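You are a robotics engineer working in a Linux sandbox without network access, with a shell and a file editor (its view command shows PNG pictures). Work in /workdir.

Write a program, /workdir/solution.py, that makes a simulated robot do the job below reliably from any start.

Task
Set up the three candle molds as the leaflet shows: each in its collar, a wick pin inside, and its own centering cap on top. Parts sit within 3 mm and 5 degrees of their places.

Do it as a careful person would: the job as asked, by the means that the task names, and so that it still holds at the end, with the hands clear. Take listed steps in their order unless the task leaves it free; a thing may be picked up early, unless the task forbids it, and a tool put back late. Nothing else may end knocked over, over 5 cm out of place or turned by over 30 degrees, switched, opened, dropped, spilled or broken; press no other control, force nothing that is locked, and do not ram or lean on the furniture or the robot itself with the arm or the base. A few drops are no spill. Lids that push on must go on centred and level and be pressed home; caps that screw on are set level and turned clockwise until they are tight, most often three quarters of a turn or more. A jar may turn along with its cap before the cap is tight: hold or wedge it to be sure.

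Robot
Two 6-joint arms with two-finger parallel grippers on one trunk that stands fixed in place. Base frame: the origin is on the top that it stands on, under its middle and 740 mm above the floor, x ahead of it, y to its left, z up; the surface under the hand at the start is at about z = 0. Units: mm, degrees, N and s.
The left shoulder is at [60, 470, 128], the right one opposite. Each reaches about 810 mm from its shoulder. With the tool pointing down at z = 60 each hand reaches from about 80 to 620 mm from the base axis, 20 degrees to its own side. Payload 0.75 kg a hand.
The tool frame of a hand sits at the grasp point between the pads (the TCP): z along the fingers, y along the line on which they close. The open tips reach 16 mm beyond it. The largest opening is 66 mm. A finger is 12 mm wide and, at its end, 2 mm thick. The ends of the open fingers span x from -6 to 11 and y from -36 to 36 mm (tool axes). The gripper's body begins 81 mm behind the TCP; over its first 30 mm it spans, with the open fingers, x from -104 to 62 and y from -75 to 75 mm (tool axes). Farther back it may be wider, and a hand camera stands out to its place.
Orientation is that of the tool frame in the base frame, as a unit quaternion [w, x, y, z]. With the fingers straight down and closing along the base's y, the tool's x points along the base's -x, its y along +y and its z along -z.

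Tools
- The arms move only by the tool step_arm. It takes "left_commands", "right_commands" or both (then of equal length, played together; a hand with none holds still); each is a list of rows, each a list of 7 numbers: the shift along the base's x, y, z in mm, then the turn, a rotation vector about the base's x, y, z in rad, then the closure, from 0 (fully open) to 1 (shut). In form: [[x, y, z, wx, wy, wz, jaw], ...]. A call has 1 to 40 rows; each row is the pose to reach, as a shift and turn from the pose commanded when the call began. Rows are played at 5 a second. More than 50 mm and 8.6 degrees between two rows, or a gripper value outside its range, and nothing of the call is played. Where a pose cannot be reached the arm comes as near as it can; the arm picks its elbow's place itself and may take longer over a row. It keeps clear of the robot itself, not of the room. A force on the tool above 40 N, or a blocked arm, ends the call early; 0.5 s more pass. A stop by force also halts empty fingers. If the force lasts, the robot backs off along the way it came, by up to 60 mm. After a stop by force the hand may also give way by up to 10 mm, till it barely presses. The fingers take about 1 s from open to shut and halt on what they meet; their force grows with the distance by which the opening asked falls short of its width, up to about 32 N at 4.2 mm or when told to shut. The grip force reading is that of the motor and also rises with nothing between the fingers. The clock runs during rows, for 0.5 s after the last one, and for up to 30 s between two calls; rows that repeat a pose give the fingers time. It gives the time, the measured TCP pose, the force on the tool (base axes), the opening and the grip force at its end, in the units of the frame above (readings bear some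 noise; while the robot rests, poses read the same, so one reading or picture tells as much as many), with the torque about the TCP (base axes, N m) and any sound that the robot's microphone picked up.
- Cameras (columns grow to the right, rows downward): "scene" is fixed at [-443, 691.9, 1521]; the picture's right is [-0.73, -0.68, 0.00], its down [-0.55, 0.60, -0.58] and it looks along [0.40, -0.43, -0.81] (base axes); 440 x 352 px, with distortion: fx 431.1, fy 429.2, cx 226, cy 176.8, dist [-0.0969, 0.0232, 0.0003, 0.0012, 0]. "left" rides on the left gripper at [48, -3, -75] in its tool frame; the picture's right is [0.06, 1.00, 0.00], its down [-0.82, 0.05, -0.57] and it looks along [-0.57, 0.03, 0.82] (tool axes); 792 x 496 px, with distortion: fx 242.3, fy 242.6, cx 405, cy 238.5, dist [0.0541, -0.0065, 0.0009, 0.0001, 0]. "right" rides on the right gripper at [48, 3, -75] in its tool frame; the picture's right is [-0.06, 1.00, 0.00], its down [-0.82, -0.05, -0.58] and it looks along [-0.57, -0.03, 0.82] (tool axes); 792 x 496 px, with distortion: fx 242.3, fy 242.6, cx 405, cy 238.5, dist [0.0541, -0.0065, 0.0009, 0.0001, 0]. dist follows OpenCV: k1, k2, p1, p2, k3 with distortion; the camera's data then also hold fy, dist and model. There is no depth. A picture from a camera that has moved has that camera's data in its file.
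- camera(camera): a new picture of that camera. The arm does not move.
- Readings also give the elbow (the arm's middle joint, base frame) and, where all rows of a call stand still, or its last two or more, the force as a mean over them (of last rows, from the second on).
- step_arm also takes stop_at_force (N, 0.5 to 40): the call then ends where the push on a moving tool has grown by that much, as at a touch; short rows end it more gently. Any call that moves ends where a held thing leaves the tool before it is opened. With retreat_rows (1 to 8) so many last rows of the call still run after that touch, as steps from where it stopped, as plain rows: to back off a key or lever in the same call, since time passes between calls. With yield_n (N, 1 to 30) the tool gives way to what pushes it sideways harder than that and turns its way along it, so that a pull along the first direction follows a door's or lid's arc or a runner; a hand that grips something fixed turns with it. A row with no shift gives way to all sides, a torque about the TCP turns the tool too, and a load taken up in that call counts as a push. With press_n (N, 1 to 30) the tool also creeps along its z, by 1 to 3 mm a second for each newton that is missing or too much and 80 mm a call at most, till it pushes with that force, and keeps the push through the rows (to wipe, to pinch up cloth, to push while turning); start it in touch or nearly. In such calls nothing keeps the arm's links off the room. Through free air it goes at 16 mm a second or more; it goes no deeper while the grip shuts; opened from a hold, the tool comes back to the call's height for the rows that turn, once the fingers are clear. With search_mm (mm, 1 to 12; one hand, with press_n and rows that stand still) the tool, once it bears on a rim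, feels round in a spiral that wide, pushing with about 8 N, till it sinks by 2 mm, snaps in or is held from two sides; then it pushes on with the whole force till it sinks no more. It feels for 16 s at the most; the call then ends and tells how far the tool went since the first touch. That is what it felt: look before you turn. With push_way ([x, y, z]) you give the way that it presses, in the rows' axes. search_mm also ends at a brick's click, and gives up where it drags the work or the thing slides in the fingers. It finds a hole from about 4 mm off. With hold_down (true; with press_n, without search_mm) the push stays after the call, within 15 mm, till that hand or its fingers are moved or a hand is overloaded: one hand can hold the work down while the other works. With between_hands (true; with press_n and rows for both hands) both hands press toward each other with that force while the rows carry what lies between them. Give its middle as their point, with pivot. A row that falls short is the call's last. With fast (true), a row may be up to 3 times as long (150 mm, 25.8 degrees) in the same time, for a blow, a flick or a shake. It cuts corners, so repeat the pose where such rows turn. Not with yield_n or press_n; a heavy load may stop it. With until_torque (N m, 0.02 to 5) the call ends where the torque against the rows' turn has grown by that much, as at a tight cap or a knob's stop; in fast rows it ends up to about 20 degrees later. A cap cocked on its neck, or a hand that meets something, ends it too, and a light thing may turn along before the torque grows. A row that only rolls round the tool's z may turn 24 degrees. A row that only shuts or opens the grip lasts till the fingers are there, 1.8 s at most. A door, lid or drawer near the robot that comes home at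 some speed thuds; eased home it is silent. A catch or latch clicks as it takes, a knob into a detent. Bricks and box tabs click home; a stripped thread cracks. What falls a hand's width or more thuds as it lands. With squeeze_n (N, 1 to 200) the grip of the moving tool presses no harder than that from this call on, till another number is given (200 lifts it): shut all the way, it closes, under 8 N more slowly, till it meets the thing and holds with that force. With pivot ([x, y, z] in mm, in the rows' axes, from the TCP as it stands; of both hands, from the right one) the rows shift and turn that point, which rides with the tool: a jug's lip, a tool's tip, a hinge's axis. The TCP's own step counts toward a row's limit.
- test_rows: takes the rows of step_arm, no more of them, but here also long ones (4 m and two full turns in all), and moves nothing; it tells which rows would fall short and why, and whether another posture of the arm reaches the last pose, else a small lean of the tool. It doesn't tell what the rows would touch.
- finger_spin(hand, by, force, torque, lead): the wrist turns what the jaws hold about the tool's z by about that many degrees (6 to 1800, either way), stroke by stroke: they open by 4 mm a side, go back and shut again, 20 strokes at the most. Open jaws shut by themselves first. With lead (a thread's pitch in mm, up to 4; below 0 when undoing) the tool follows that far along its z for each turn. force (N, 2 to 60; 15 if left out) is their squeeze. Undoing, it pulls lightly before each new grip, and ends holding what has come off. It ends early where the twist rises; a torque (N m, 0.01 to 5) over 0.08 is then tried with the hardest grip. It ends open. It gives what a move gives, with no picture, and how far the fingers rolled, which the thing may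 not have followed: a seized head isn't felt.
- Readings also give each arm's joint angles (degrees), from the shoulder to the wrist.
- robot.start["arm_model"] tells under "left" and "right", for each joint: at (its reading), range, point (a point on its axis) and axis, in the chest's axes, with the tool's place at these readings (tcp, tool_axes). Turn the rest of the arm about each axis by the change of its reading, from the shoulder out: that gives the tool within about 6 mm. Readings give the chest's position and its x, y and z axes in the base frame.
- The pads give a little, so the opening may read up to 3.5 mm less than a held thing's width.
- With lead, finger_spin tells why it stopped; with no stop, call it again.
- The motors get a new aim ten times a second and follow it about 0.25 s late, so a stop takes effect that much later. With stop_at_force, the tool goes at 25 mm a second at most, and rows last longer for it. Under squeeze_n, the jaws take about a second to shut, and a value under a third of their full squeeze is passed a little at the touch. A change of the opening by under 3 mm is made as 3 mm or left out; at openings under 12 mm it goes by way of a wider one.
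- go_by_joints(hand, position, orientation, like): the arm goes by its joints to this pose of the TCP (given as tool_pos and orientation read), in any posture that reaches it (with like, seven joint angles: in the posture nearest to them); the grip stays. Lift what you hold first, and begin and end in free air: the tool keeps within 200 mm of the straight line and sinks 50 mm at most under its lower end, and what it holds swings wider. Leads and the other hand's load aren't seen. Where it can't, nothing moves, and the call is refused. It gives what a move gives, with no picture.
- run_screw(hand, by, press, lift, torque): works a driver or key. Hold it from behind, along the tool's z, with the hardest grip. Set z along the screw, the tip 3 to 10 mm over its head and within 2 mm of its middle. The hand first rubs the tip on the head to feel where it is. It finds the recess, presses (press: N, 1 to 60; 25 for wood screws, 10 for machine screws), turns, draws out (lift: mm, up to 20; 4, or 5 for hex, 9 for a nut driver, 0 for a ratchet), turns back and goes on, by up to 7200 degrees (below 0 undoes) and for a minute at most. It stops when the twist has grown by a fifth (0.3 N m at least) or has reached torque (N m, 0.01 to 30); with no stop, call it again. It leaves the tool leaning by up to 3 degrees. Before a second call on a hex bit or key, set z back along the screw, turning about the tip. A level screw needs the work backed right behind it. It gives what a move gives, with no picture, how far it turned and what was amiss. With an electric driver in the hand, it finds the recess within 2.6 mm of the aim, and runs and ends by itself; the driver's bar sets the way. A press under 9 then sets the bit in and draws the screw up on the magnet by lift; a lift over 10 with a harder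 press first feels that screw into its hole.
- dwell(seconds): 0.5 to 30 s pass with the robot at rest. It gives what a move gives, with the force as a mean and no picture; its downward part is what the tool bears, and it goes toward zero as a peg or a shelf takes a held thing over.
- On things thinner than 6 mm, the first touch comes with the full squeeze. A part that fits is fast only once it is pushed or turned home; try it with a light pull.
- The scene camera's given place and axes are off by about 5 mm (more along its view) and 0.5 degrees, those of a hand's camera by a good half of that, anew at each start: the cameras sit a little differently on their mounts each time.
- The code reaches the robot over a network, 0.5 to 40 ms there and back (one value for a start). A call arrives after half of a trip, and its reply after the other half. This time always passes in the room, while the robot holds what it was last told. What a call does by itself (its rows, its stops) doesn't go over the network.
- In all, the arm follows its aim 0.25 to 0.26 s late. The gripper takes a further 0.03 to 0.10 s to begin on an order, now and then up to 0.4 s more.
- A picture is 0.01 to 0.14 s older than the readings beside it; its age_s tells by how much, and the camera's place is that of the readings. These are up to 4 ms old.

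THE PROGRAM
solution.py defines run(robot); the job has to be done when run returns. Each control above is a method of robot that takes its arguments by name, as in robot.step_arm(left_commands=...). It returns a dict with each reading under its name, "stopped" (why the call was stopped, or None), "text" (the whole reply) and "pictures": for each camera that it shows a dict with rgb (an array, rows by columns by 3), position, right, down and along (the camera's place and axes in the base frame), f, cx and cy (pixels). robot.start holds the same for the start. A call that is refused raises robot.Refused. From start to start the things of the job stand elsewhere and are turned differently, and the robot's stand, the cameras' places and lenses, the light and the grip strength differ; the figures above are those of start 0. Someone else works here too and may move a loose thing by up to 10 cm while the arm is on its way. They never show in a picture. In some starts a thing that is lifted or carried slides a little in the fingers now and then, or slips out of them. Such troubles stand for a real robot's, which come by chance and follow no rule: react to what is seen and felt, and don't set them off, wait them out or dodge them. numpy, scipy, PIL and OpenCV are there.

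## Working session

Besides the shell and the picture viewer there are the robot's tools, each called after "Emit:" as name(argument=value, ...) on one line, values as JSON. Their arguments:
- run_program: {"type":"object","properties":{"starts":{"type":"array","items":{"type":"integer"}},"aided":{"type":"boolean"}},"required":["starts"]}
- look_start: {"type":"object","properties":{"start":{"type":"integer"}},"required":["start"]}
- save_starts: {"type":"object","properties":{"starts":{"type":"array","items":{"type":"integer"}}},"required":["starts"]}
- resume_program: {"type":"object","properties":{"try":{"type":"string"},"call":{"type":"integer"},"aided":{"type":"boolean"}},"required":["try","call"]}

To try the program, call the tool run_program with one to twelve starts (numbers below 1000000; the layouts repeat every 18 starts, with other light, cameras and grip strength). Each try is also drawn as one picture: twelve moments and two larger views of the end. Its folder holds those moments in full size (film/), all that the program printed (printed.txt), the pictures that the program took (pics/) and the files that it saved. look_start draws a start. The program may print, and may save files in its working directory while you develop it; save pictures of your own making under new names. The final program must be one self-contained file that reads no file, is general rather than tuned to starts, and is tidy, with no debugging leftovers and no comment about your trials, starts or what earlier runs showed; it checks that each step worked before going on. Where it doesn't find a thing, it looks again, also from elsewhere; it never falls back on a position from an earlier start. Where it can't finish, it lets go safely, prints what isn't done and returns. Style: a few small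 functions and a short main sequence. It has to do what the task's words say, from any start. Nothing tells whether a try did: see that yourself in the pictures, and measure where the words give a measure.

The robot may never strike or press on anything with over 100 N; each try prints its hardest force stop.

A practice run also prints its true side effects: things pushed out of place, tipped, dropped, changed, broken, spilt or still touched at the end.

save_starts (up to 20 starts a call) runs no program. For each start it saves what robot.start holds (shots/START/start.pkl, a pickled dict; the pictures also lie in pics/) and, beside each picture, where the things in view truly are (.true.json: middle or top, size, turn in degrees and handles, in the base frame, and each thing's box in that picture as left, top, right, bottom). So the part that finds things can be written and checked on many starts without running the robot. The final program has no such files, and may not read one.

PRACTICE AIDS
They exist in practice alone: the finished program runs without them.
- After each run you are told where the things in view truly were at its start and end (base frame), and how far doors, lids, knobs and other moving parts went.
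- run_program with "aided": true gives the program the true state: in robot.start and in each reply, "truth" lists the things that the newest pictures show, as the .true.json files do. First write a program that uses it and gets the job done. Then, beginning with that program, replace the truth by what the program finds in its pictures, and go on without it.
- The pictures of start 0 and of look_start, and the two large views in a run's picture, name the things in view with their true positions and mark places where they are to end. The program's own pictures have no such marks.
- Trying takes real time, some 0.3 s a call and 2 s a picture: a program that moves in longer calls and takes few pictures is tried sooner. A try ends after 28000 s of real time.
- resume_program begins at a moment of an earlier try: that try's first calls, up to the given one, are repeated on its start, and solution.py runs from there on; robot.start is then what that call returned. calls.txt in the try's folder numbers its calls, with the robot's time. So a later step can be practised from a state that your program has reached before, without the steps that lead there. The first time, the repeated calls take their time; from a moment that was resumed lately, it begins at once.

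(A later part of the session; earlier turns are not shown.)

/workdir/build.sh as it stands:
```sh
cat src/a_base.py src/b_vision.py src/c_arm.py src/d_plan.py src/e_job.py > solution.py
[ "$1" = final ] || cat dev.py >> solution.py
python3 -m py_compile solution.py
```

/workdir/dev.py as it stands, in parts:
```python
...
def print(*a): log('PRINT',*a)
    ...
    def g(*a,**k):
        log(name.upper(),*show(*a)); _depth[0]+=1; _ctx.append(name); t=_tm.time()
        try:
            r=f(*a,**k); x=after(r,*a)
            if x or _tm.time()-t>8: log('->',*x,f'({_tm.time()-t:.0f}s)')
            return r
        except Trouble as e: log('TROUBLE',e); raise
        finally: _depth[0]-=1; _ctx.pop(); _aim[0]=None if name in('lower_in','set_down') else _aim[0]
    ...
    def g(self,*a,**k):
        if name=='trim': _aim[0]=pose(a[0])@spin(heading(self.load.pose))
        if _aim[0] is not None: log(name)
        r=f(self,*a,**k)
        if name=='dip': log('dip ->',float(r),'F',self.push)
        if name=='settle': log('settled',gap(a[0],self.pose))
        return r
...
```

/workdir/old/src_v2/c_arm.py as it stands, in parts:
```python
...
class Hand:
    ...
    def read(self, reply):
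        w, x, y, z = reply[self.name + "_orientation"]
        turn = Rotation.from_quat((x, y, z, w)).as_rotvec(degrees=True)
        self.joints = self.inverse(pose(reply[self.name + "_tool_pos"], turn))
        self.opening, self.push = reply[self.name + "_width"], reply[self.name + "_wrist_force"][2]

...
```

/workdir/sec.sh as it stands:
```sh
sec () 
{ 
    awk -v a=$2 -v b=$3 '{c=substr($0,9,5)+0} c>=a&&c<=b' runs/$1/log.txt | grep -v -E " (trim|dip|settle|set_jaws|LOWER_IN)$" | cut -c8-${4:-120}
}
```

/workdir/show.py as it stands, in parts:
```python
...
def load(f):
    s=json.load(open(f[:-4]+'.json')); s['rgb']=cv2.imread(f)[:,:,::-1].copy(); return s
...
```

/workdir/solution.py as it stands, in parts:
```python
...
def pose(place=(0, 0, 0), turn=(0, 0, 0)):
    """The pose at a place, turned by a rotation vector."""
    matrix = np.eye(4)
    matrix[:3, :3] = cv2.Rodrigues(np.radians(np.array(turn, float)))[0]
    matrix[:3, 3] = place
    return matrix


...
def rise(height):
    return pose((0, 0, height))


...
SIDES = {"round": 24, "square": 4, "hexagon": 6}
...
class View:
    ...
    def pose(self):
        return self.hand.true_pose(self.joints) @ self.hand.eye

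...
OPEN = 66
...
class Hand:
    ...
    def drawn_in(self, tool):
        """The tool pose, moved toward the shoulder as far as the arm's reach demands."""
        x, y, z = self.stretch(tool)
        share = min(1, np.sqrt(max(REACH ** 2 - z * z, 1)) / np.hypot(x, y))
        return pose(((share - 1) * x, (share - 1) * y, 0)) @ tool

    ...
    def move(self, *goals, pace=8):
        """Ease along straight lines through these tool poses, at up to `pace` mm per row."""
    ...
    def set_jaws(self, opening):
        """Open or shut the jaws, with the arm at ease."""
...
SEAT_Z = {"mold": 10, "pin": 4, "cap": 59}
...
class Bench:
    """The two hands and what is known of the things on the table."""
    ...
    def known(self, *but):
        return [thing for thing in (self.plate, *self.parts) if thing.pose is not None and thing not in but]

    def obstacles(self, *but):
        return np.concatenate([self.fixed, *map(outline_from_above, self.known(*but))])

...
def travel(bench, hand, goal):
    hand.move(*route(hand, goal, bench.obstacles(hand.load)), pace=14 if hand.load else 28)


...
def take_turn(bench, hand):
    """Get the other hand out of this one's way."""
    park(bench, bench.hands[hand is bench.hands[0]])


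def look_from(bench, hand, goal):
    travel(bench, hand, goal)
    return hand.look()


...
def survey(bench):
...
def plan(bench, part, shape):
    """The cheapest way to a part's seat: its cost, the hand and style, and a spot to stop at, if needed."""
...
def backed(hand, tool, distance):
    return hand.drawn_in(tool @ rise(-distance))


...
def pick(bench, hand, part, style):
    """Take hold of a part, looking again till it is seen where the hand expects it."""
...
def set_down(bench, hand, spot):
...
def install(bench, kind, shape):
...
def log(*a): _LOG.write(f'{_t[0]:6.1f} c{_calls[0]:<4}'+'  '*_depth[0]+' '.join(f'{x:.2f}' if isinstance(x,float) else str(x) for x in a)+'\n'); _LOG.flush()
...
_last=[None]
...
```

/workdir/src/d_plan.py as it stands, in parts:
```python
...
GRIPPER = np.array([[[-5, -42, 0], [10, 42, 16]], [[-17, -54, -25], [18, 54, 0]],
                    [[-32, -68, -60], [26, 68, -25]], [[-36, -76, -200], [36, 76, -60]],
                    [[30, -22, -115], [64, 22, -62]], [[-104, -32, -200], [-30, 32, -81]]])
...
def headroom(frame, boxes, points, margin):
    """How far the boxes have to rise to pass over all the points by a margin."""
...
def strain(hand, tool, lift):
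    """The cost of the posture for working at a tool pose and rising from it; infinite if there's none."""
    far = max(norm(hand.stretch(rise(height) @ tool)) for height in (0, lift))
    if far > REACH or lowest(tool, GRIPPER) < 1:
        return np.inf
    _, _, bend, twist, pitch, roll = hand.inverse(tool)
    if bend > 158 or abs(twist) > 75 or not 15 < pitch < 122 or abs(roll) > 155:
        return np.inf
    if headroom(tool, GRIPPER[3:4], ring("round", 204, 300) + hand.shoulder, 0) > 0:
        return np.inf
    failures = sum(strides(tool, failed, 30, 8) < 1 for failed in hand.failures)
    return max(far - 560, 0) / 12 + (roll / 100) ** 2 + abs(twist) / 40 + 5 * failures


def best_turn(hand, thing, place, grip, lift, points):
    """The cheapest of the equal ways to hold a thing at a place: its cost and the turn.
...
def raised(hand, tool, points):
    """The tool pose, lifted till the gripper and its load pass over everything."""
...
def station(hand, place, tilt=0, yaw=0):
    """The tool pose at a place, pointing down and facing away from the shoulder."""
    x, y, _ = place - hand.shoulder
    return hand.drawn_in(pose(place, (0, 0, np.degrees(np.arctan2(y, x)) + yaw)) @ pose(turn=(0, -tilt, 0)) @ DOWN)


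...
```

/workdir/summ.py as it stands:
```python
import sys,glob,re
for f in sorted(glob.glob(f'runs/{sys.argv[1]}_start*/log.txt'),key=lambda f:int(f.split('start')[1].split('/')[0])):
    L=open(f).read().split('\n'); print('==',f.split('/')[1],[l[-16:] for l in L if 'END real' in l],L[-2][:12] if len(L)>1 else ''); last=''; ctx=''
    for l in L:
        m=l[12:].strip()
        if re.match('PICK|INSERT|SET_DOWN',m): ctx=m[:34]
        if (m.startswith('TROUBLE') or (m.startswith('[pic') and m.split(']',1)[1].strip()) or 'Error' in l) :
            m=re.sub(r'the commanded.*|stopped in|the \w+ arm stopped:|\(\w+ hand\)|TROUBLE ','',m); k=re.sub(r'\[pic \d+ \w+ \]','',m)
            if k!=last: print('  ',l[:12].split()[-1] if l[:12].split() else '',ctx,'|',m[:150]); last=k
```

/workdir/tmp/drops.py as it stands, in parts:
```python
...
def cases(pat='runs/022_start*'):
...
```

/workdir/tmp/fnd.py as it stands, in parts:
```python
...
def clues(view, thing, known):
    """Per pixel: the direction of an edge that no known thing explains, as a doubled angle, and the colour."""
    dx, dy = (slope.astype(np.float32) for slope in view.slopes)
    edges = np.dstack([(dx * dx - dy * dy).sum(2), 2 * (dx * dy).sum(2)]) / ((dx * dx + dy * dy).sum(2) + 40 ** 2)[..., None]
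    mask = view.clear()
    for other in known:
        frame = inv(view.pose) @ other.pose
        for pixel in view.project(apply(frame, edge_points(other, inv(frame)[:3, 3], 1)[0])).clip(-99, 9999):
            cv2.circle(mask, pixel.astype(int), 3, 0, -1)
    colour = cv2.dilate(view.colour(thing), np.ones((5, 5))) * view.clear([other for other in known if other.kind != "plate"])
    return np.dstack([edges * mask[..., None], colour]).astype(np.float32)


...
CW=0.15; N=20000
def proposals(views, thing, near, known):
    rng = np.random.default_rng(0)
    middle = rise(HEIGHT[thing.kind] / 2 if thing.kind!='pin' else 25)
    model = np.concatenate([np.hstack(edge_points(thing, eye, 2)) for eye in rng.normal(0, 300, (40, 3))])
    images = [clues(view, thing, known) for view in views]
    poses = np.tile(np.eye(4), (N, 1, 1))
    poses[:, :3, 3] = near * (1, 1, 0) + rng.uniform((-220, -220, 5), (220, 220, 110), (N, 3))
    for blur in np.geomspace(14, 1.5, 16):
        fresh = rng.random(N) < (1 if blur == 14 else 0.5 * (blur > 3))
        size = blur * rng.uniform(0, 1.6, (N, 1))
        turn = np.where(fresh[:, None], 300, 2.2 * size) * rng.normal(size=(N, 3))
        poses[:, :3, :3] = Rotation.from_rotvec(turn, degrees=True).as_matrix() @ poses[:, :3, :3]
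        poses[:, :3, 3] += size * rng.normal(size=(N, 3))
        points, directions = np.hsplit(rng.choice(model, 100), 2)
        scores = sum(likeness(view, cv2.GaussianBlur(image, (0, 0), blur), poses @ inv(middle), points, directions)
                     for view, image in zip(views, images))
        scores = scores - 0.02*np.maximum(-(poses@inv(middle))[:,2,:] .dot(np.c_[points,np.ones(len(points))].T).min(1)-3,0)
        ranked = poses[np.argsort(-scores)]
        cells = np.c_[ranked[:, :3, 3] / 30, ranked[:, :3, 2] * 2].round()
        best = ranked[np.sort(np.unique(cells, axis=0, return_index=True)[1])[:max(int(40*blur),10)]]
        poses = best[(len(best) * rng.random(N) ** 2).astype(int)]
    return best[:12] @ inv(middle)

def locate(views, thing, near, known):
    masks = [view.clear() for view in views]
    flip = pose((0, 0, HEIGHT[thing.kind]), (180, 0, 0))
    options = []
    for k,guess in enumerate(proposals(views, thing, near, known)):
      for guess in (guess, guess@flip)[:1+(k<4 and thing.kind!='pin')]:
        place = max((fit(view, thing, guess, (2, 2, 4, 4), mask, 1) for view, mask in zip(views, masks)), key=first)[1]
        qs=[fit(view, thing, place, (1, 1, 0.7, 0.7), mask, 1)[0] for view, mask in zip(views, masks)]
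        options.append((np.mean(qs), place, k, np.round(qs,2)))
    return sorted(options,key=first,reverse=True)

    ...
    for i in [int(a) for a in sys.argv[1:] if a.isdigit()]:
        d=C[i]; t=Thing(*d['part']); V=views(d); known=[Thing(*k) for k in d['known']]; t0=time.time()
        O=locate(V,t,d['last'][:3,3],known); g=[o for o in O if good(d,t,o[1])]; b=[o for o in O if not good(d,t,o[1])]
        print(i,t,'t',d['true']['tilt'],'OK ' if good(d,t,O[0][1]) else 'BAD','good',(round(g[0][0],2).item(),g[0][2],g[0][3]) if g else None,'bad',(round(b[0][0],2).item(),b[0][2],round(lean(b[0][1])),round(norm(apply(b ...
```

View /workdir/tmp/a.png

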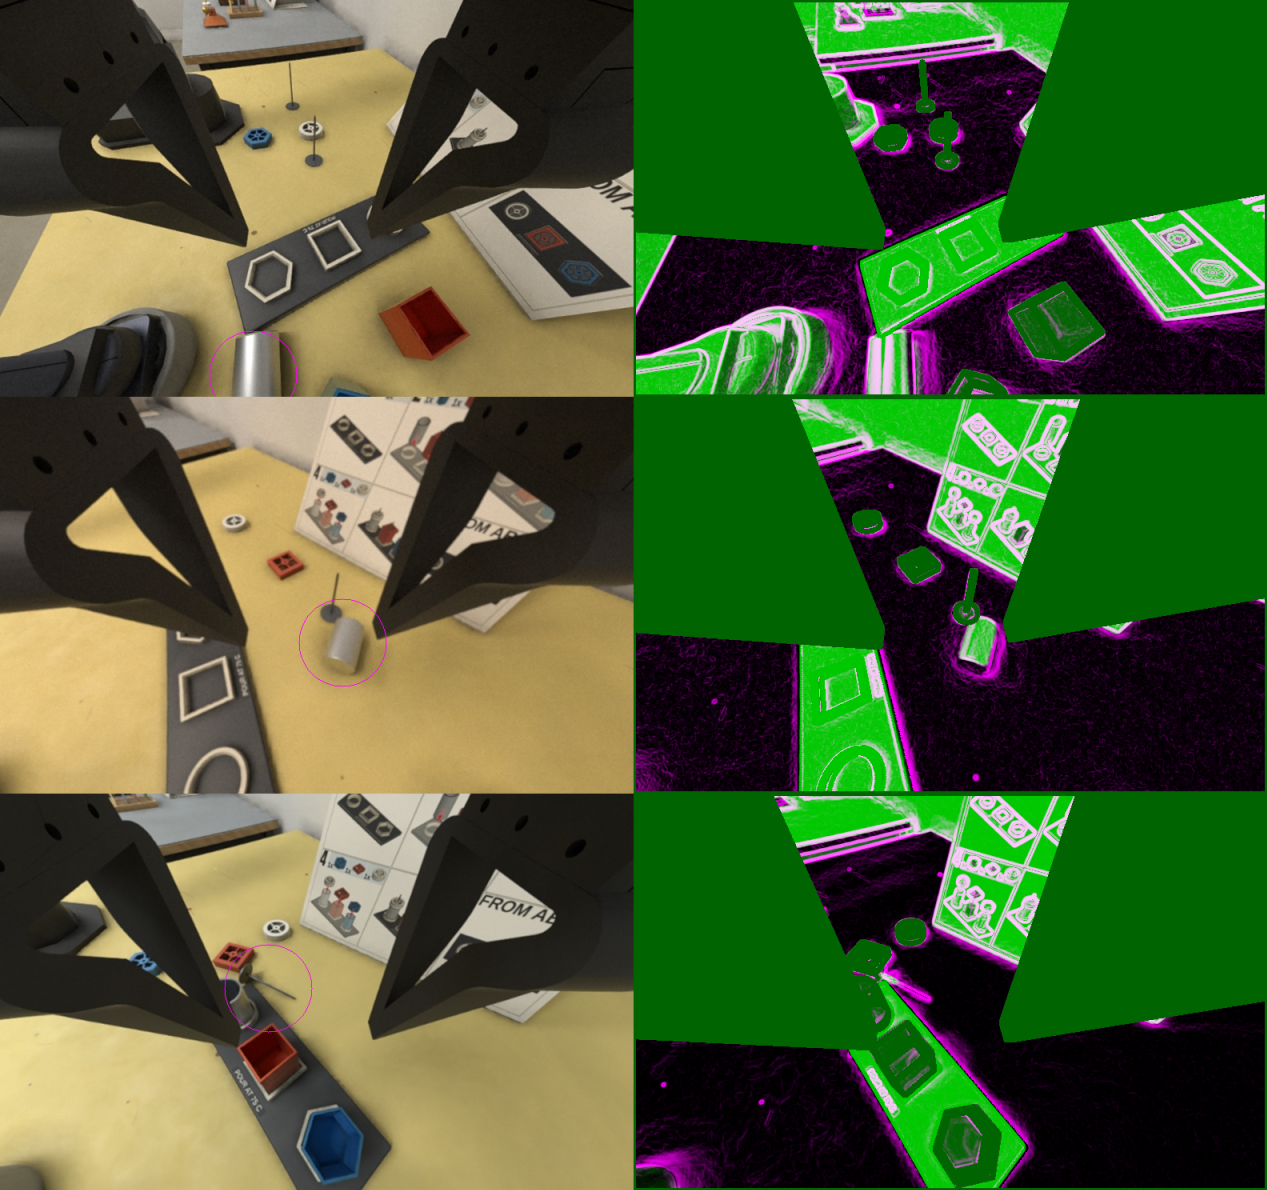

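```bash
cd /workdir; cat > tmp/exp_drop2.py <<'E'

_rng=np.random.default_rng(_K); _data=[]
def look_round(bench, place):
    views = []
    for hand in sorted(bench.hands, key=lambda hand: norm((place - hand.shoulder)[:2])):
        for yaw, side in ((-60, 1), (0, 1), (60, 1), (60, -1), (0, -1), (-60, -1)):
            tool = hand.drawn_in(station(hand, place * (1, 1, 0) + (0, 0, 190), yaw=yaw) @ pose((0, 110 * side, 0)))
            if len(views) < 6 and strain(hand, tool, -1) < np.inf and headroom(tool, GRIPPER, bench.fixed, 20) < 0:
                take_turn(bench, hand)
                views.append(look_from(bench, hand, tool)); views[-1].truth=_last[0]
            else: log('skip view',hand.name,yaw,side,strain(hand,tool,-1))
        if len(views) > 3:
            break
    return views
def experiment(robot):
    bench=Bench(robot); survey(bench); phase=_K%3
    for ki,kind in enumerate(SEAT_Z):
        for shape in SIDES:
            if ki<phase: install(bench,kind,shape); continue
            if ki>phase: break
            try:
                for _ in range(2):
                    parts=[p for p in bench.parts if p.kind==kind and not p.seat and p.pose is not None and (kind=='pin' or p.shape==shape)]
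                    cost,hand,style,spot,part=min(((*plan(bench,p,shape),p) for p in parts),key=first)
                    pick(bench,hand,part,style)
                    if spot is None: break
                    set_down(bench,hand,spot)
                seat=bench.seat(kind,shape); turn=best_turn(hand,part,seat,hand.grip,70,bench.fixed)[1]; u=_rng.random(); a=_rng.uniform(0,6.3)
                r=_rng.uniform(7,22) if u<.35 else _rng.uniform(40,130); sw=0 if u<.35 else _rng.uniform(20,45)
                tool=pose((r*np.cos(a),r*np.sin(a),25-seat[2,3]))@seat@turn@hand.grip@pose(turn=(0,sw,0))
                travel(bench,hand,rise(8)@raised(hand,tool,bench.obstacles(part)))
                last=part.pose; hand.set_jaws(OPEN); hand.load=None; part.pose=None
                hand.move(backed(hand,hand.pose,50),pace=12)
                V=look_round(bench,last[:3,3])
                shots=[dict(n=v.n,cam=v.pose,eye=v.hand.eye,opening=v.opening,truth=v.truth) for v in V]
                _data.append(dict(part=(part.kind,part.shape),shape=shape,last=last,shots=shots,fixed=bench.fixed,known=[(t.kind,t.shape,t.pose,t.seat) for t in bench.known()]))
                _pk.dump(_data,open('drops.pkl','wb'))
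            except Trouble as t:
                log('EXP',t); hand.set_jaws(OPEN); hand.load=None; part.pose=None
E
sed -i 's/ring("round", 204, 300)/ring("round", 214, 300)/' src/d_plan.py; sh build.sh; cat tmp/exp_drop2.py >> solution.py
```

```text
(no output)
```

Emit:
run_program(starts=[61,62,63,64,65,66,67,68,69,70,71,72], aided=true)

```text
start 61: the program ran to its end; ended at 361 s after 213 calls; force stops 0; side effects: none; picture: runs/023_start61/film.png
truly, at the start (base frame, mm): pouring plate middle [141.0, 76.0, 11.0], turned -85.0 degrees; round mold middle [316.0, -260.0, 33.0], turned 111.0 degrees; wick pin middle [289.0, 129.0, 51.0], turned -144.0 degrees; round centering cap middle [294.0, 459.0, 8.0], turned 97.0 degrees; square mold middle [501.0, -170.0, 33.0], turned 178.0 degrees; wick pin middle [261.0, 252.0, 51.0], turned 113.0 degrees; square centering cap middle [435.0, 131.0, 8.0], turned -142.0 degrees; hexagon mold middle [313.0, -120.0, 33.0], turned 135.0 degrees; wick pin middle [276.0, -37.0, 51.0], turned 78.0 degrees; hexagon centering cap middle [261.0, 360.0, 8.0], turned 63.0 degrees; leaflet middle [618.0, 90.0, 133.0], turned -90.0 degrees
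truly, at the end (base frame, mm): pouring plate middle [141.0, 76.0, 11.0], turned -85.0 degrees; round mold middle [131.0, 176.0, 43.0], turned 144.0 degrees; wick pin middle [270.0, 143.0, 51.0], turned -162.0 degrees; round centering cap middle [294.0, 459.0, 8.0], turned 97.0 degrees; square mold middle [140.0, 76.0, 43.0], turned -174.0 degrees; wick pin middle [239.0, 294.0, 10.0], turned -55.0 degrees; square centering cap middle [435.0, 131.0, 8.0], turned -142.0 degrees; hexagon mold middle [150.0, -23.0, 43.0], turned 155.0 degrees; wick pin middle [143.0, -39.0, 127.0], turned 126.0 degrees; hexagon centering cap middle [260.0, 366.0, 8.0], turned 65.0 degrees

start 62: the program ran to its end; ended at 538 s after 321 calls; force stops 0; side effects: none; picture: runs/023_start62/film.png
truly, at the start (base frame, mm): pouring plate middle [307.0, -70.0, 11.0], turned -91.0 degrees; round mold middle [101.0, -5.0, 33.0], turned -85.0 degrees; wick pin middle [459.0, 70.0, 51.0], turned 98.0 degrees; round centering cap middle [310.0, 171.0, 8.0], turned 45.0 degrees; square mold middle [183.0, -197.0, 33.0], turned 38.0 degrees; wick pin middle [191.0, 55.0, 51.0], turned -132.0 degrees; square centering cap middle [139.0, 283.0, 8.0], turned -165.0 degrees; hexagon mold middle [480.0, -238.0, 33.0], turned 12.0 degrees; wick pin middle [415.0, -57.0, 51.0], turned 8.0 degrees; hexagon centering cap middle [418.0, 201.0, 8.0], turned -166.0 degrees; leaflet middle [686.0, -14.0, 133.0], turned -91.0 degrees
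truly, at the end (base frame, mm): pouring plate middle [307.0, -70.0, 11.0], turned -91.0 degrees; round mold middle [310.0, 30.0, 43.0], turned -73.0 degrees; wick pin middle [305.0, -169.0, 65.0], turned 95.0 degrees; round centering cap middle [251.0, 82.0, 14.0], turned 62.0 degrees; square mold middle [307.0, -70.0, 43.0], turned -1.0 degrees; wick pin middle [309.0, 31.0, 65.0], turned -119.0 degrees; square centering cap middle [371.0, 237.0, 8.0], turned 157.0 degrees; hexagon mold middle [305.0, -170.0, 43.0], turned 28.0 degrees; wick pin middle [307.0, -70.0, 65.0], turned 34.0 degrees; hexagon centering cap middle [383.0, -10.0, 14.0], turned 164.0 degrees; leaflet middle [686.0, -14.0, 133.0], turned -91.0 degrees

start 63: the program ran to its end; ended at 225 s after 117 calls; force stops 0; side effects: none; picture: runs/023_start63/film.png
truly, at the start (base frame, mm): pouring plate middle [247.0, -13.0, 11.0], turned 88.0 degrees; round mold middle [332.0, 190.0, 33.0], turned -117.0 degrees; wick pin middle [0.0, -217.0, 51.0], turned -154.0 degrees; round centering cap middle [-6.0, -329.0, 8.0], turned -96.0 degrees; square mold middle [294.0, 382.0, 33.0], turned -82.0 degrees; wick pin middle [152.0, -10.0, 51.0], turned -5.0 degrees; square centering cap middle [205.0, -476.0, 8.0], turned 162.0 degrees; hexagon mold middle [60.0, 306.0, 33.0], turned -127.0 degrees; wick pin middle [120.0, 162.0, 51.0], turned -130.0 degrees; hexagon centering cap middle [344.0, -339.0, 8.0], turned 99.0 degrees
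truly, at the end (base frame, mm): pouring plate middle [247.0, -13.0, 11.0], turned 88.0 degrees; round mold middle [231.0, -63.0, 33.0], turned 88.0 degrees; wick pin middle [0.0, -217.0, 51.0], turned -154.0 degrees; round centering cap middle [-6.0, -329.0, 8.0], turned -96.0 degrees; square mold middle [247.0, -7.0, 49.0], turned -92.0 degrees; wick pin middle [152.0, -10.0, 51.0], turned -5.0 degrees; square centering cap middle [205.0, -476.0, 8.0], turned 162.0 degrees; hexagon mold middle [235.0, 100.0, 54.0], turned -91.0 degrees; wick pin middle [120.0, 162.0, 51.0], turned -130.0 degrees; hexagon centering cap middle [344.0, -339.0, 8.0], turned 99.0 degrees; leaflet middle [-218.0, 36.0, 133.0], turned 92.0 degrees

start 64: the program ran to its end; ended at 346 s after 198 calls; force stops 0; side effects: none; picture: runs/023_start64/film.png
truly, at the start (base frame, mm): pouring plate middle [184.0, 71.0, 11.0], turned 66.0 degrees; round mold middle [354.0, -391.0, 33.0], turned 154.0 degrees; wick pin middle [183.0, 313.0, 51.0], turned 37.0 degrees; round centering cap middle [408.0, -68.0, 8.0], turned -137.0 degrees; square mold middle [222.0, -366.0, 33.0], turned -162.0 degrees; wick pin middle [206.0, -191.0, 51.0], turned 125.0 degrees; square centering cap middle [454.0, 191.0, 8.0], turned 162.0 degrees; hexagon mold middle [412.0, -165.0, 33.0], turned -128.0 degrees; wick pin middle [432.0, -294.0, 51.0], turned 157.0 degrees; hexagon centering cap middle [343.0, 305.0, 8.0], turned -131.0 degrees; leaflet middle [668.0, 6.0, 133.0], turned -92.0 degrees
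truly, at the end (base frame, mm): pouring plate middle [184.0, 71.0, 11.0], turned 66.0 degrees; round mold middle [143.0, -20.0, 43.0], turned 129.0 degrees; wick pin middle [418.0, 193.0, 10.0], turned -8.0 degrees; round centering cap middle [408.0, -68.0, 8.0], turned -137.0 degrees; square mold middle [185.0, 71.0, 43.0], turned -114.0 degrees; wick pin middle [27.0, -226.0, 11.0], turned 155.0 degrees; square centering cap middle [459.0, 192.0, 8.0], turned 165.0 degrees; hexagon mold middle [225.0, 163.0, 43.0], turned -114.0 degrees; hexagon centering cap middle [343.0, 305.0, 8.0], turned -131.0 degrees; leaflet middle [668.0, 6.0, 133.0], turned -92.0 degrees

start 65: the program ran to its end; ended at 556 s after 330 calls; force stops 0; side effects: none; picture: runs/023_start65/film.png
truly, at the start (base frame, mm): pouring plate middle [148.0, -159.0, 11.0], turned -160.0 degrees; round mold middle [267.0, -573.0, 33.0], turned 2.0 degrees; wick pin middle [202.0, 25.0, 51.0], turned -138.0 degrees; round centering cap middle [407.0, 39.0, 8.0], turned 127.0 degrees; square mold middle [312.0, -434.0, 33.0], turned -131.0 degrees; wick pin middle [421.0, 160.0, 51.0], turned 126.0 degrees; square centering cap middle [275.0, 236.0, 8.0], turned -82.0 degrees; hexagon mold middle [397.0, -359.0, 33.0], turned 58.0 degrees; wick pin middle [350.0, -255.0, 51.0], turned 107.0 degrees; hexagon centering cap middle [175.0, 158.0, 8.0], turned 28.0 degrees; leaflet middle [636.0, -238.0, 133.0], turned -88.0 degrees
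truly, at the end (base frame, mm): pouring plate middle [148.0, -159.0, 11.0], turned -160.0 degrees; round mold middle [242.0, -125.0, 43.0], turned 130.0 degrees; wick pin middle [239.0, -124.0, 66.0], turned -176.0 degrees; round centering cap middle [224.0, -122.0, 79.0], turned 118.0 degrees; square mold middle [148.0, -159.0, 43.0], turned -70.0 degrees; wick pin middle [54.0, -193.0, 65.0], turned 177.0 degrees; square centering cap middle [165.0, -166.0, 79.0], turned -155.0 degrees; hexagon mold middle [54.0, -193.0, 43.0], turned 140.0 degrees; wick pin middle [148.0, -159.0, 65.0], turned 109.0 degrees; hexagon centering cap middle [130.0, -275.0, 8.0], turned -119.0 degrees

start 66: the program ran to its end; ended at 209 s after 109 calls; force stops 0; side effects: none; picture: runs/023_start66/film.png
truly, at the start (base frame, mm): pouring plate middle [247.0, 60.0, 11.0], turned -171.0 degrees; round mold middle [75.0, -157.0, 33.0], turned 51.0 degrees; wick pin middle [299.0, 477.0, 51.0], turned 25.0 degrees; round centering cap middle [308.0, 348.0, 8.0], turned 3.0 degrees; square mold middle [294.0, -60.0, 33.0], turned -173.0 degrees; wick pin middle [284.0, 256.0, 51.0], turned -59.0 degrees; square centering cap middle [68.0, 201.0, 8.0], turned -48.0 degrees; hexagon mold middle [189.0, -100.0, 33.0], turned 30.0 degrees; wick pin middle [214.0, -270.0, 51.0], turned -21.0 degrees; hexagon centering cap middle [184.0, 359.0, 8.0], turned 177.0 degrees; leaflet middle [561.0, 97.0, 133.0], turned -98.0 degrees
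truly, at the end (base frame, mm): pouring plate middle [247.0, 60.0, 11.0], turned -171.0 degrees; round mold middle [261.0, 53.0, 41.0], turned -117.0 degrees; wick pin middle [299.0, 477.0, 51.0], turned 25.0 degrees; round centering cap middle [308.0, 348.0, 8.0], turned 3.0 degrees; square mold middle [279.0, -3.0, 32.0], turned -81.0 degrees; wick pin middle [284.0, 256.0, 51.0], turned -59.0 degrees; square centering cap middle [68.0, 201.0, 8.0], turned -48.0 degrees; hexagon mold middle [163.0, -124.0, 23.0], turned -45.0 degrees; wick pin middle [214.0, -270.0, 51.0], turned -21.0 degrees; hexagon centering cap middle [184.0, 359.0, 8.0], turned 177.0 degrees; leaflet middle [561.0, 97.0, 133.0], turned -98.0 degrees

start 67: the program ran to its end; ended at 381 s after 220 calls; force stops 0; side effects: none; picture: runs/023_start67/film.png
truly, at the start (base frame, mm): pouring plate middle [289.0, -43.0, 11.0], turned -87.0 degrees; round mold middle [149.0, -251.0, 33.0], turned 101.0 degrees; wick pin middle [295.0, 398.0, 51.0], turned -54.0 degrees; round centering cap middle [443.0, 202.0, 8.0], turned 94.0 degrees; square mold middle [148.0, -41.0, 33.0], turned 108.0 degrees; wick pin middle [178.0, 102.0, 51.0], turned 23.0 degrees; square centering cap middle [335.0, 182.0, 8.0], turned -57.0 degrees; hexagon mold middle [427.0, -224.0, 33.0], turned -18.0 degrees; wick pin middle [192.0, -410.0, 51.0], turned 150.0 degrees; hexagon centering cap middle [201.0, 259.0, 8.0], turned -16.0 degrees; leaflet middle [650.0, 22.0, 133.0], turned -73.0 degrees
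truly, at the end (base frame, mm): pouring plate middle [289.0, -43.0, 11.0], turned -87.0 degrees; round mold middle [284.0, 56.0, 43.0], turned 87.0 degrees; wick pin middle [256.0, -112.0, 42.0], turned -156.0 degrees; round centering cap middle [443.0, 202.0, 8.0], turned 94.0 degrees; square mold middle [289.0, -43.0, 43.0], turned 3.0 degrees; wick pin middle [499.0, 114.0, 11.0], turned -167.0 degrees; square centering cap middle [335.0, 182.0, 8.0], turned -57.0 degrees; hexagon mold middle [294.0, -143.0, 43.0], turned -27.0 degrees; wick pin middle [178.0, -45.0, 51.0], turned 137.0 degrees; hexagon centering cap middle [201.0, 259.0, 8.0], turned -16.0 degrees

start 68: the program ran to its end; ended at 466 s after 286 calls; force stops 0; side effects: none; picture: runs/023_start68/film.png
truly, at the start (base frame, mm): pouring plate middle [244.0, -69.0, 11.0], turned 96.0 degrees; round mold middle [249.0, -499.0, 33.0], turned -79.0 degrees; wick pin middle [493.0, 115.0, 51.0], turned 2.0 degrees; round centering cap middle [130.0, 328.0, 8.0], turned 130.0 degrees; square mold middle [66.0, -153.0, 33.0], turned -107.0 degrees; wick pin middle [401.0, -79.0, 51.0], turned 165.0 degrees; square centering cap middle [349.0, 188.0, 8.0], turned -82.0 degrees; hexagon mold middle [271.0, -278.0, 33.0], turned -180.0 degrees; wick pin middle [57.0, -272.0, 51.0], turned -92.0 degrees; hexagon centering cap middle [154.0, 223.0, 8.0], turned 80.0 degrees; leaflet middle [615.0, -185.0, 133.0], turned -101.0 degrees
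truly, at the end (base frame, mm):

start 69: the program ran to its end; ended at 269 s after 142 calls; force stops 0; side effects: none; picture: runs/023_start69/film.png
truly, at the start (base frame, mm): pouring plate middle [254.0, 63.0, 11.0], turned -83.0 degrees; round mold middle [445.0, -208.0, 33.0], turned 64.0 degrees; wick pin middle [471.0, 251.0, 51.0], turned 65.0 degrees; round centering cap middle [494.0, 373.0, 8.0], turned 55.0 degrees; square mold middle [133.0, -290.0, 33.0], turned 55.0 degrees; wick pin middle [294.0, 336.0, 51.0], turned -37.0 degrees; square centering cap middle [199.0, 322.0, 8.0], turned 32.0 degrees; hexagon mold middle [393.0, -39.0, 33.0], turned -106.0 degrees; wick pin middle [217.0, -274.0, 51.0], turned -175.0 degrees; hexagon centering cap middle [337.0, 435.0, 8.0], turned 133.0 degrees; leaflet middle [663.0, 16.0, 133.0], turned -97.0 degrees
truly, at the end (base frame, mm): pouring plate middle [254.0, 63.0, 11.0], turned -83.0 degrees; round mold middle [22.0, 157.0, 24.0], turned -98.0 degrees; wick pin middle [471.0, 251.0, 51.0], turned 65.0 degrees; round centering cap middle [494.0, 373.0, 8.0], turned 55.0 degrees; square mold middle [328.0, -108.0, 29.0], turned -83.0 degrees; wick pin middle [294.0, 336.0, 51.0], turned -37.0 degrees; square centering cap middle [199.0, 322.0, 8.0], turned 32.0 degrees; hexagon mold middle [259.0, -52.0, 54.0], turned -144.0 degrees; wick pin middle [217.0, -274.0, 51.0], turned -175.0 degrees; hexagon centering cap middle [337.0, 435.0, 8.0], turned 133.0 degrees; leaflet middle [663.0, 16.0, 133.0], turned -97.0 degrees

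start 70: the program ran to its end; ended at 428 s after 240 calls; force stops 0; side effects: none; picture: runs/023_start70/film.png
truly, at the start (base frame, mm): pouring plate middle [250.0, 121.0, 11.0], turned 84.0 degrees; round mold middle [243.0, -143.0, 33.0], turned 17.0 degrees; wick pin middle [460.0, 362.0, 51.0], turned -171.0 degrees; round centering cap middle [443.0, 232.0, 8.0], turned 44.0 degrees; square mold middle [209.0, -309.0, 33.0], turned -42.0 degrees; wick pin middle [288.0, 346.0, 51.0], turned 19.0 degrees; square centering cap middle [456.0, 137.0, 8.0], turned -92.0 degrees; hexagon mold middle [323.0, -266.0, 33.0], turned -86.0 degrees; wick pin middle [467.0, -282.0, 51.0], turned 118.0 degrees; hexagon centering cap middle [92.0, 323.0, 8.0], turned 29.0 degrees; leaflet middle [674.0, -43.0, 133.0], turned -98.0 degrees
truly, at the end (base frame, mm): pouring plate middle [250.0, 121.0, 11.0], turned 84.0 degrees; round mold middle [239.0, 21.0, 43.0], turned -36.0 degrees; wick pin middle [92.0, 222.0, 11.0], turned -106.0 degrees; round centering cap middle [443.0, 232.0, 8.0], turned 44.0 degrees; square mold middle [250.0, 120.0, 43.0], turned -6.0 degrees; wick pin middle [422.0, 106.0, 11.0], turned 87.0 degrees; square centering cap middle [456.0, 137.0, 8.0], turned -92.0 degrees; hexagon mold middle [261.0, 220.0, 43.0], turned -96.0 degrees; wick pin middle [247.0, 356.0, 11.0], turned -157.0 degrees; hexagon centering cap middle [92.0, 323.0, 8.0], turned 29.0 degrees

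start 71: the program ran to its end; ended at 184 s after 102 calls; force stops 0; side effects: none; picture: runs/023_start71/film.png
truly, at the start (base frame, mm): pouring plate middle [248.0, -99.0, 11.0], turned -86.0 degrees; round mold middle [292.0, -333.0, 33.0], turned -65.0 degrees; wick pin middle [402.0, -166.0, 51.0], turned 47.0 degrees; round centering cap middle [147.0, 153.0, 8.0], turned -95.0 degrees; square mold middle [400.0, -408.0, 33.0], turned 92.0 degrees; wick pin middle [319.0, 192.0, 51.0], turned 76.0 degrees; square centering cap middle [240.0, 184.0, 8.0], turned -28.0 degrees; hexagon mold middle [431.0, -81.0, 33.0], turned 170.0 degrees; wick pin middle [119.0, -192.0, 51.0], turned 175.0 degrees; hexagon centering cap middle [116.0, 279.0, 8.0], turned -140.0 degrees; leaflet middle [627.0, -123.0, 133.0], turned -82.0 degrees
truly, at the end (base frame, mm): pouring plate middle [248.0, -99.0, 11.0], turned -86.0 degrees; round mold middle [239.0, 1.0, 47.0], turned -72.0 degrees; wick pin middle [402.0, -166.0, 51.0], turned 47.0 degrees; round centering cap middle [147.0, 153.0, 8.0], turned -95.0 degrees; square mold middle [400.0, -408.0, 33.0], turned 92.0 degrees; wick pin middle [319.0, 192.0, 51.0], turned 76.0 degrees; square centering cap middle [240.0, 184.0, 8.0], turned -28.0 degrees; hexagon mold middle [431.0, -81.0, 33.0], turned 170.0 degrees; wick pin middle [119.0, -192.0, 51.0], turned 175.0 degrees; hexagon centering cap middle [116.0, 279.0, 8.0], turned -140.0 degrees
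rch
    raise Trouble(f"the {part} was not found")
<run_path>.Trouble: the round mold was not found

start 72: the program ran to its end; ended at 195 s after 98 calls; force stops 0; side effects: none; picture: runs/023_start72/film.png
truly, at the start (base frame, mm): pouring plate middle [245.0, -71.0, 11.0], turned 69.0 degrees; round mold middle [465.0, -242.0, 33.0], turned 82.0 degrees; wick pin middle [407.0, 372.0, 51.0], turned 5.0 degrees; round centering cap middle [481.0, 235.0, 8.0], turned 58.0 degrees; square mold middle [121.0, -277.0, 33.0], turned 176.0 degrees; wick pin middle [453.0, -106.0, 51.0], turned 159.0 degrees; square centering cap middle [473.0, 38.0, 8.0], turned -9.0 degrees; hexagon mold middle [348.0, -363.0, 33.0], turned 68.0 degrees; wick pin middle [321.0, -460.0, 51.0], turned 102.0 degrees; hexagon centering cap middle [207.0, 287.0, 8.0], turned -151.0 degrees; leaflet middle [678.0, -87.0, 133.0], turned -87.0 degrees
truly, at the end (base frame, mm): pouring plate middle [245.0, -71.0, 11.0], turned 69.0 degrees; round mold middle [317.0, -182.0, 24.0], turned 68.0 degrees; wick pin middle [407.0, 372.0, 51.0], turned 5.0 degrees; round centering cap middle [481.0, 235.0, 8.0], turned 58.0 degrees; square mold middle [160.0, -37.0, 23.0], turned -119.0 degrees; wick pin middle [453.0, -106.0, 51.0], turned 159.0 degrees; square centering cap middle [473.0, 38.0, 8.0], turned -9.0 degrees; hexagon mold middle [372.0, -442.0, 33.0], turned 65.0 degrees; wick pin middle [321.0, -460.0, 51.0], turned 102.0 degrees; hexagon centering cap middle [207.0, 287.0, 8.0], turned -151.0 degrees; leaflet middle [678.0, -87.0, 133.0], turned -87.0 degrees
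```

```bash
cd /workdir; python3 summ.py 023 | grep -v "|  *$" | grep -E "==|left the|arm|not|miss" | cut -c1-140 | head -40; python3 - <<'E'
from tmp.drops import *
for i,d in enumerate(cases('runs/023_start*')):
    x=d['true']; print(i,d['run'][-2:],d['part'][1][0],d['part'][0],len(d['shots']),'v',None if x is None else f"m{norm(d['last'][:2,3]-x['centre'][:2]):.0f} z{x['centre'][2]:.0f} t{x['tilt']}",end=' | ')
E
```

```text
== 023_start61 [' END real 386.83']  360.6 c213 
   c145 INSERT right hexagon mold hexagon | the hexagon mold did not go all the way down
== 023_start62 [' END real 542.83']  537.6 c321 
== 023_start63 [' END real 289.43']  224.9 c117 
== 023_start64 [' END real 372.34']  345.5 c198 
   c45 PICK right round mold [ 350.9 -390 | the round mold is not where it should be
== 023_start65 [' END real 538.50']  556.3 c330 
== 023_start66 [' END real 279.35']  209.2 c109 
== 023_start67 [' END real 413.40']  380.6 c220 
== 023_start68 [' END real 495.98']  466.2 c286 
== 023_start69 [' END real 316.62']  269.3 c142 
== 023_start70 [' END real 441.15']  427.9 c240 
== 023_start71 [' END real 259.87']  183.9 c102 
   c67 INSERT right round mold round | the round mold does not sit right
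   c102 INSERT right round mold round | the round mold was not found
== 023_start72 [' END real 245.10']  195.4 c98  
   c97 PICK right hexagon mold [ 349.3 -3 | the hexagon mold is not where it should be
0 61 r pin 4 v m4 z127 t0 | 1 62 s cap 6 v m168 z17 t160 | 2 62 h cap 6 v m84 z14 t11 | 3 63 r mold 6 v m41 z40 t76 | 4 63 s mold 6 v m10 z49 t22 | 5 63 h mold 6 v m3 z54 t0 | 6 65 r cap 6 v m7 z79 t23 | 7 65 s cap 6 v m5 z79 t26 | 8 65 h cap 4 v m105 z8 t180 | 9 66 r mold 6 v None | 10 66 s mold 6 v m28 z32 t71 | 11 67 r pin 6 v m156 z11 t101 | 12 67 r pin 5 v m9 z51 t0 | 13 67 r pin 6 v m64 z42 t146 | 14 68 r cap 6 v m57 z8 t0 | 15 69 r mold 4 v m65 z24 t90 | 16 69 s mold 6 v m66 z29 t99 | 17 69 h mold 6 v m2 z54 t0 | 18 70 r pin 6 v m95 z11 t101 | 19 70 r pin 6 v m69 z11 t101 | 20 72 r mold 6 v m71 z24 t90 | 21 72 s mold 4 v m66 z23 t90 | 
```

```bash
cd /workdir; grep -h EXP runs/023_start*/log.txt | cut -c8-150; . ./sec.sh; sec 023_start71 48 70 140
```

```text
c173 EXP the left arm could not get there
c188 EXP the left arm could not get there
c251 EXP the left arm could not get there
c163 EXP the right arm could not get there
c179 EXP the left arm could not get there
c196 EXP the pin can't be made out between the fingers
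c108 EXP the right arm could not get there
c270 EXP the left arm could not get there
c284 EXP the left arm could not get there
c159 EXP the left arm could not get there
c97  EXP the hexagon mold is not where it should be
c48    settled [ 0.2 -0.   0.3  0.1 -0.2  0.2]
c49    settled [ 0.4 -0.8 -0.2 -0.1  0.1 -0.6]
c52    [pic 21 right ] 
c52    fit round mold held  q 0.55 [ 0.3 -0.8  0.9 -0.1  0.1 -0.5]
c52    fit round mold held  q 0.55 [ 0.   0.   0.   0.  -0.  -0.4]
c52    -> width 45.80 (21s)
c52  INSERT right round mold round
c54      [pic 22 right ] 
c54      fit round mold held  q 0.59 [-0.   0.  -0.1 -0.1 -0.  -0.4]
c54      fit round mold held  q 0.60 [ 0.   0.  -0.1  0.   0.  -0.3]
c54      fit plate   q 0.68 [-0.4  0.2  0.4 -0.1  0.5 -0. ]
c55      settled [-0.1 -0.5 -0.6 -0.5 -0.1 -0.2]
c56      . [ 0.3 -0.3  3.7  0.1  0.3  0.6] F 0.80 w 45.80
c57      . [ 0.6 -1.4  1.3 -0.1  0.3  0.2] F 1.30 w 45.80
c58      . [-0.1 -2.5 -2.  -0.6  0.5  0.2] F 0.20 w 45.80
c59      . [-0.1 -2.3 -2.5 -0.6  0.5  0.2] F 1.10 w 45.80
c60      . [ 0.2 -1.9 -3.4 -0.5  0.5  0.2] F 3.80 w 45.80
c61      . [-2.3 -1.8 -8.6 -0.9  1.   0.2] F 1.60 w 45.80
c62      . [-2.3 -1.7 -8.5 -0.8  1.   0.3] F 5.00 w 45.80
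c63      . [-2.3 -1.7 -8.6 -0.9  1.   0.3] F 7.70 w 45.80
c63      dip -> 6.39 F 7.70
c63      -> (13s)
c67    [pic 23 right ] round mold [239.0, 1.0, 47.0] t2 y-72.0
c67    CONFIRM
c67      fit plate   q 0.69 [ 0.4 -0.1  0.4  0.   0.   0.1]
c67      fit round mold  round q 0.58 [-4.  -0.7  4.4 -0.1  1.3 -7.6]
c67      PRINT CONFIRM round mold 0.58 [-3.8 -1.4  4.3 -0.2  1.3 -7.6]
c67    TROUBLE the round mold does not sit right
c67  PRINT the round mold does not sit right
c67  RECOVER
c70    [pic 24 right ] round mold [239.0, 1.0, 47.0] t2 y-72.0
c70    CONFIRM
c70      fit plate   q 0.69 [-0.3 -0.3 -0.1  0.1  0.   0.1]
c70      fit round mold  round q 0.45 [  3.3   0.1  -0.5   0.3  -1.1 -11.5]
c70      PRINT CONFIRM round mold 0.45 [  3.2   0.7  -0.4   0.6  -1.  -11.5]
c70    SEARCH round mold [240.8   3.6  12.4]
```

```bash
cd /workdir; grep -h -B3 "EXP the .* arm" runs/023_start*/log.txt | grep -v "^--" | cut -c8-230 | grep -v -E "settled|fit |width|EXP"
```

```text
c173 !! left hand out of reach, approached as far as the arm can: row 23 (row 23: joint 5 at its end (1 is at the shoulder); short by 5.0 mm and 1.0 degrees)
c188 !! left hand out of reach, approached as far as the arm can: row 11 (row 11: joint 5 at its end (1 is at the shoulder); short by 4.0 mm and 1.0 degrees)
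c251 !! left hand out of reach, approached as far as the arm can: row 23 (row 23: joint 5 at its end (1 is at the shoulder); short by 4.0 mm and 0.0 degrees)
c163 !! right hand out of reach, approached as far as the arm can: row 30 (row 30: joint 5 at its end (1 is at the shoulder); short by 13.0 mm and 0.0 degrees)
c179 !! left hand out of reach, approached as far as the arm can: row 2 (row 2: joint 5 at its end (1 is at the shoulder); short by 13.0 mm and 1.0 degrees)
c108 !! right hand out of reach, approached as far as the arm can: row 1 (row 1: joint 5 at its end (1 is at the shoulder); short by 9.0 mm and 0.0 degrees)
c270 !! left hand out of reach, approached as far as the arm can: row 3 (row 3: joint 5 at its end (1 is at the shoulder); short by 7.0 mm and 0.0 degrees)
c284 !! left hand out of reach, approached as far as the arm can: row 21 (row 21: joint 5 at its end (1 is at the shoulder); short by 10.0 mm and 3.0 degrees)
c159 !! left hand out of reach, approached as far as the arm can: row 35 (row 35: joint 5 at its end (1 is at the shoulder); short by 7.0 mm and 1.0 degrees)
```

```bash
cd /workdir; python3 - <<'E'
import pickle
s=pickle.load(open('shots/0/start.pkl','rb'))
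for n in('left','right'): print(s['arm_model'][n]['range'])
E
grep -B12 -m1 "EXP the .* arm" runs/023_start61/log.txt | cut -c8-150;  grep -B6 -m1 "EXP the .* arm" runs/023_start66/log.txt | cut -c8-150
```

```text
[[-175.0, 175.0], [-104.0, 70.0], [0.0, 0.0], [2.0, 178.0], [-175.0, 175.0], [-105.0, 126.0], [-175.0, 175.0]]
[[-175.0, 175.0], [-104.0, 70.0], [0.0, 0.0], [2.0, 178.0], [-175.0, 175.0], [-105.0, 126.0], [-175.0, 175.0]]
c162 PICK left pin [260.3 251.3  -0.4]
c165   [pic 40 left ] 
c165   fit pin   q 0.62 [ 1.1 -0.3 -0.4 -0.   0.2 -0. ]
c167   [pic 41 left ] 
c167   fit pin   q 0.62 [-0.1  0.1 -0.3 -0.   0.1  0.1]
c168   settled [ 0.1 -0.  -0.2 -0.   0.2 -0.4]
c169   settled [-0.4  1.3 -1.   0.1 -0.1 -0.1]
c172   [pic 42 left ] 
c172   fit pin held  q 0.57 [ 0.4 -0.   0.1 -0.1  1.  -0.1]
c172   fit pin held  q 0.58 [-0.   0.   0.2  0.5  0.5 -0.1]
c172   -> width 2.80 (12s)
c173 !! left hand out of reach, approached as far as the arm can: row 23 (row 23: joint 5 at its end (1 is at the shoulder); short by 5.0 mm an
c173 EXP the left arm could not get there
c101   settled [ 0.8 -0.9  0.6 -0.  -0.1  0. ]
c104   [pic 39 right ] round mold [261.0, 53.0, 41.0] t106 y-117.0; square mold [279.0, -3.0, 32.0] t71 y-81.0
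c104   fit hexagon mold held  q 0.58 [ 0.6 -0.3  1.   0.  -0.1  0.1]
c104   fit hexagon mold held  q 0.58 [ 0. -0.  0. -0. -0. -0.]
c104   -> width 45.10 (10s)
c108 !! right hand out of reach, approached as far as the arm can: row 1 (row 1: joint 5 at its end (1 is at the shoulder); short by 9.0 mm and
c108 EXP the right arm could not get there
```

```bash
cd /workdir; python3 - <<'E'
s=open('tmp/fnd.py').read()
s=s.replace('if other.kind != "plate"])','if other.shape == thing.shape])')
s=s.replace("def proposals(views, thing, near, known):","from scipy.spatial import KDTree\ndef proposals(views, thing, near, known, fixed):")
s=s.replace("        ranked = poses","        scores -= 9 * ((KDTree(fixed[:, :2]).query(poses[:, :2, 3])[0] < 30) | (norm(poses[:, :2, 3] - near[:2], axis=1) > 250) | (poses[:, 2, 3] > 130))\n        ranked = poses")
s=s.replace("def locate(views, thing, near, known):","def locate(views, thing, near, known, fixed):").replace("proposals(views, thing, near, known))","proposals(views, thing, near, known, fixed))").replace("[:3,3],known)","[:3,3],known,d['fixed'])")
s=s.replace("g[0][2],g[0][3])","g[0][2])")
s=s.replace("d=C[i]; t=","d=C[i]\n        if d['true'] is None: continue\n        t=")
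open('tmp/fnd.py','w').write(s)
E
cat > tmp/par.sh <<'E'
export OMP_NUM_THREADS=1 OPENBLAS_NUM_THREADS=1 OPENCV_FOR_THREADS_NUM=1
m=$1; pat=$2; shift 2; a=""; b=""; k=0; for i in "$@"; do if [ $((k%2)) = 0 ]; then a="$a $i"; else b="$b $i"; fi; k=$((k+1)); done
python3 -m tmp.$m "$pat" $a > tmp/o1 2>&1 & python3 -m tmp.$m "$pat" $b > tmp/o2 2>&1; wait; cat tmp/o1 tmp/o2 | sort -n -s
E
sh tmp/par.sh fnd 'runs/023_start*' $(seq 0 21)
```

```text
0 pin t 0 OK  good (0.68, 0) bad (0.25, 4, 33, 259) 7s
1 square cap t 160 BAD good None bad (0.26, 6, 16, 194) 17s
2 hexagon cap t 11 OK  good (0.54, 1) bad (0.31, 2, 170, 6) 15s
3 round mold t 76 BAD good None bad (0.2, 7, 127, 52) 12s
4 square mold t 22 OK  good (0.53, 11) bad (0.51, 1, 160, 2) 14s
5 hexagon mold t 0 OK  good (0.56, 6) bad (0.53, 4, 179, 3) 15s
6 round cap t 23 OK  good (0.63, 0) bad (0.32, 0, 154, 2) 13s
7 square cap t 26 OK  good (0.57, 0) bad (0.32, 2, 154, 7) 17s
8 hexagon cap t 180 OK  good (0.53, 5) bad (0.44, 0, 4, 1) 10s
10 square mold t 71 BAD good (0.6, 4) bad (0.63, 3, 110, 7) 14s
11 pin t 101 OK  good (0.37, 1) bad (0.22, 7, 77, 36) 11s
12 pin t 0 BAD good None bad (0.28, 10, 52, 243) 10s
13 pin t 146 BAD good None bad (0.15, 0, 128, 295) 11s
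14 round cap t 0 OK  good (0.67, 2) bad (0.33, 0, 174, 6) 17s
15 round mold t 90 OK  good (0.67, 10) bad (0.37, 7, 117, 42) 9s
16 square mold t 99 OK  good (0.59, 0) bad (0.57, 0, 80, 2) 14s
17 hexagon mold t 0 OK  good (0.58, 1) bad (0.56, 0, 179, 1) 15s
18 pin t 101 BAD good None bad (0.16, 4, 129, 189) 12s
19 pin t 101 OK  good (0.55, 2) bad (0.36, 7, 113, 9) 12s
20 round mold t 90 OK  good (0.57, 0) bad (0.27, 1, 78, 2) 12s
21 square mold t 90 OK  good (0.67, 2) bad (0.38, 7, 91, 20) 11s
```

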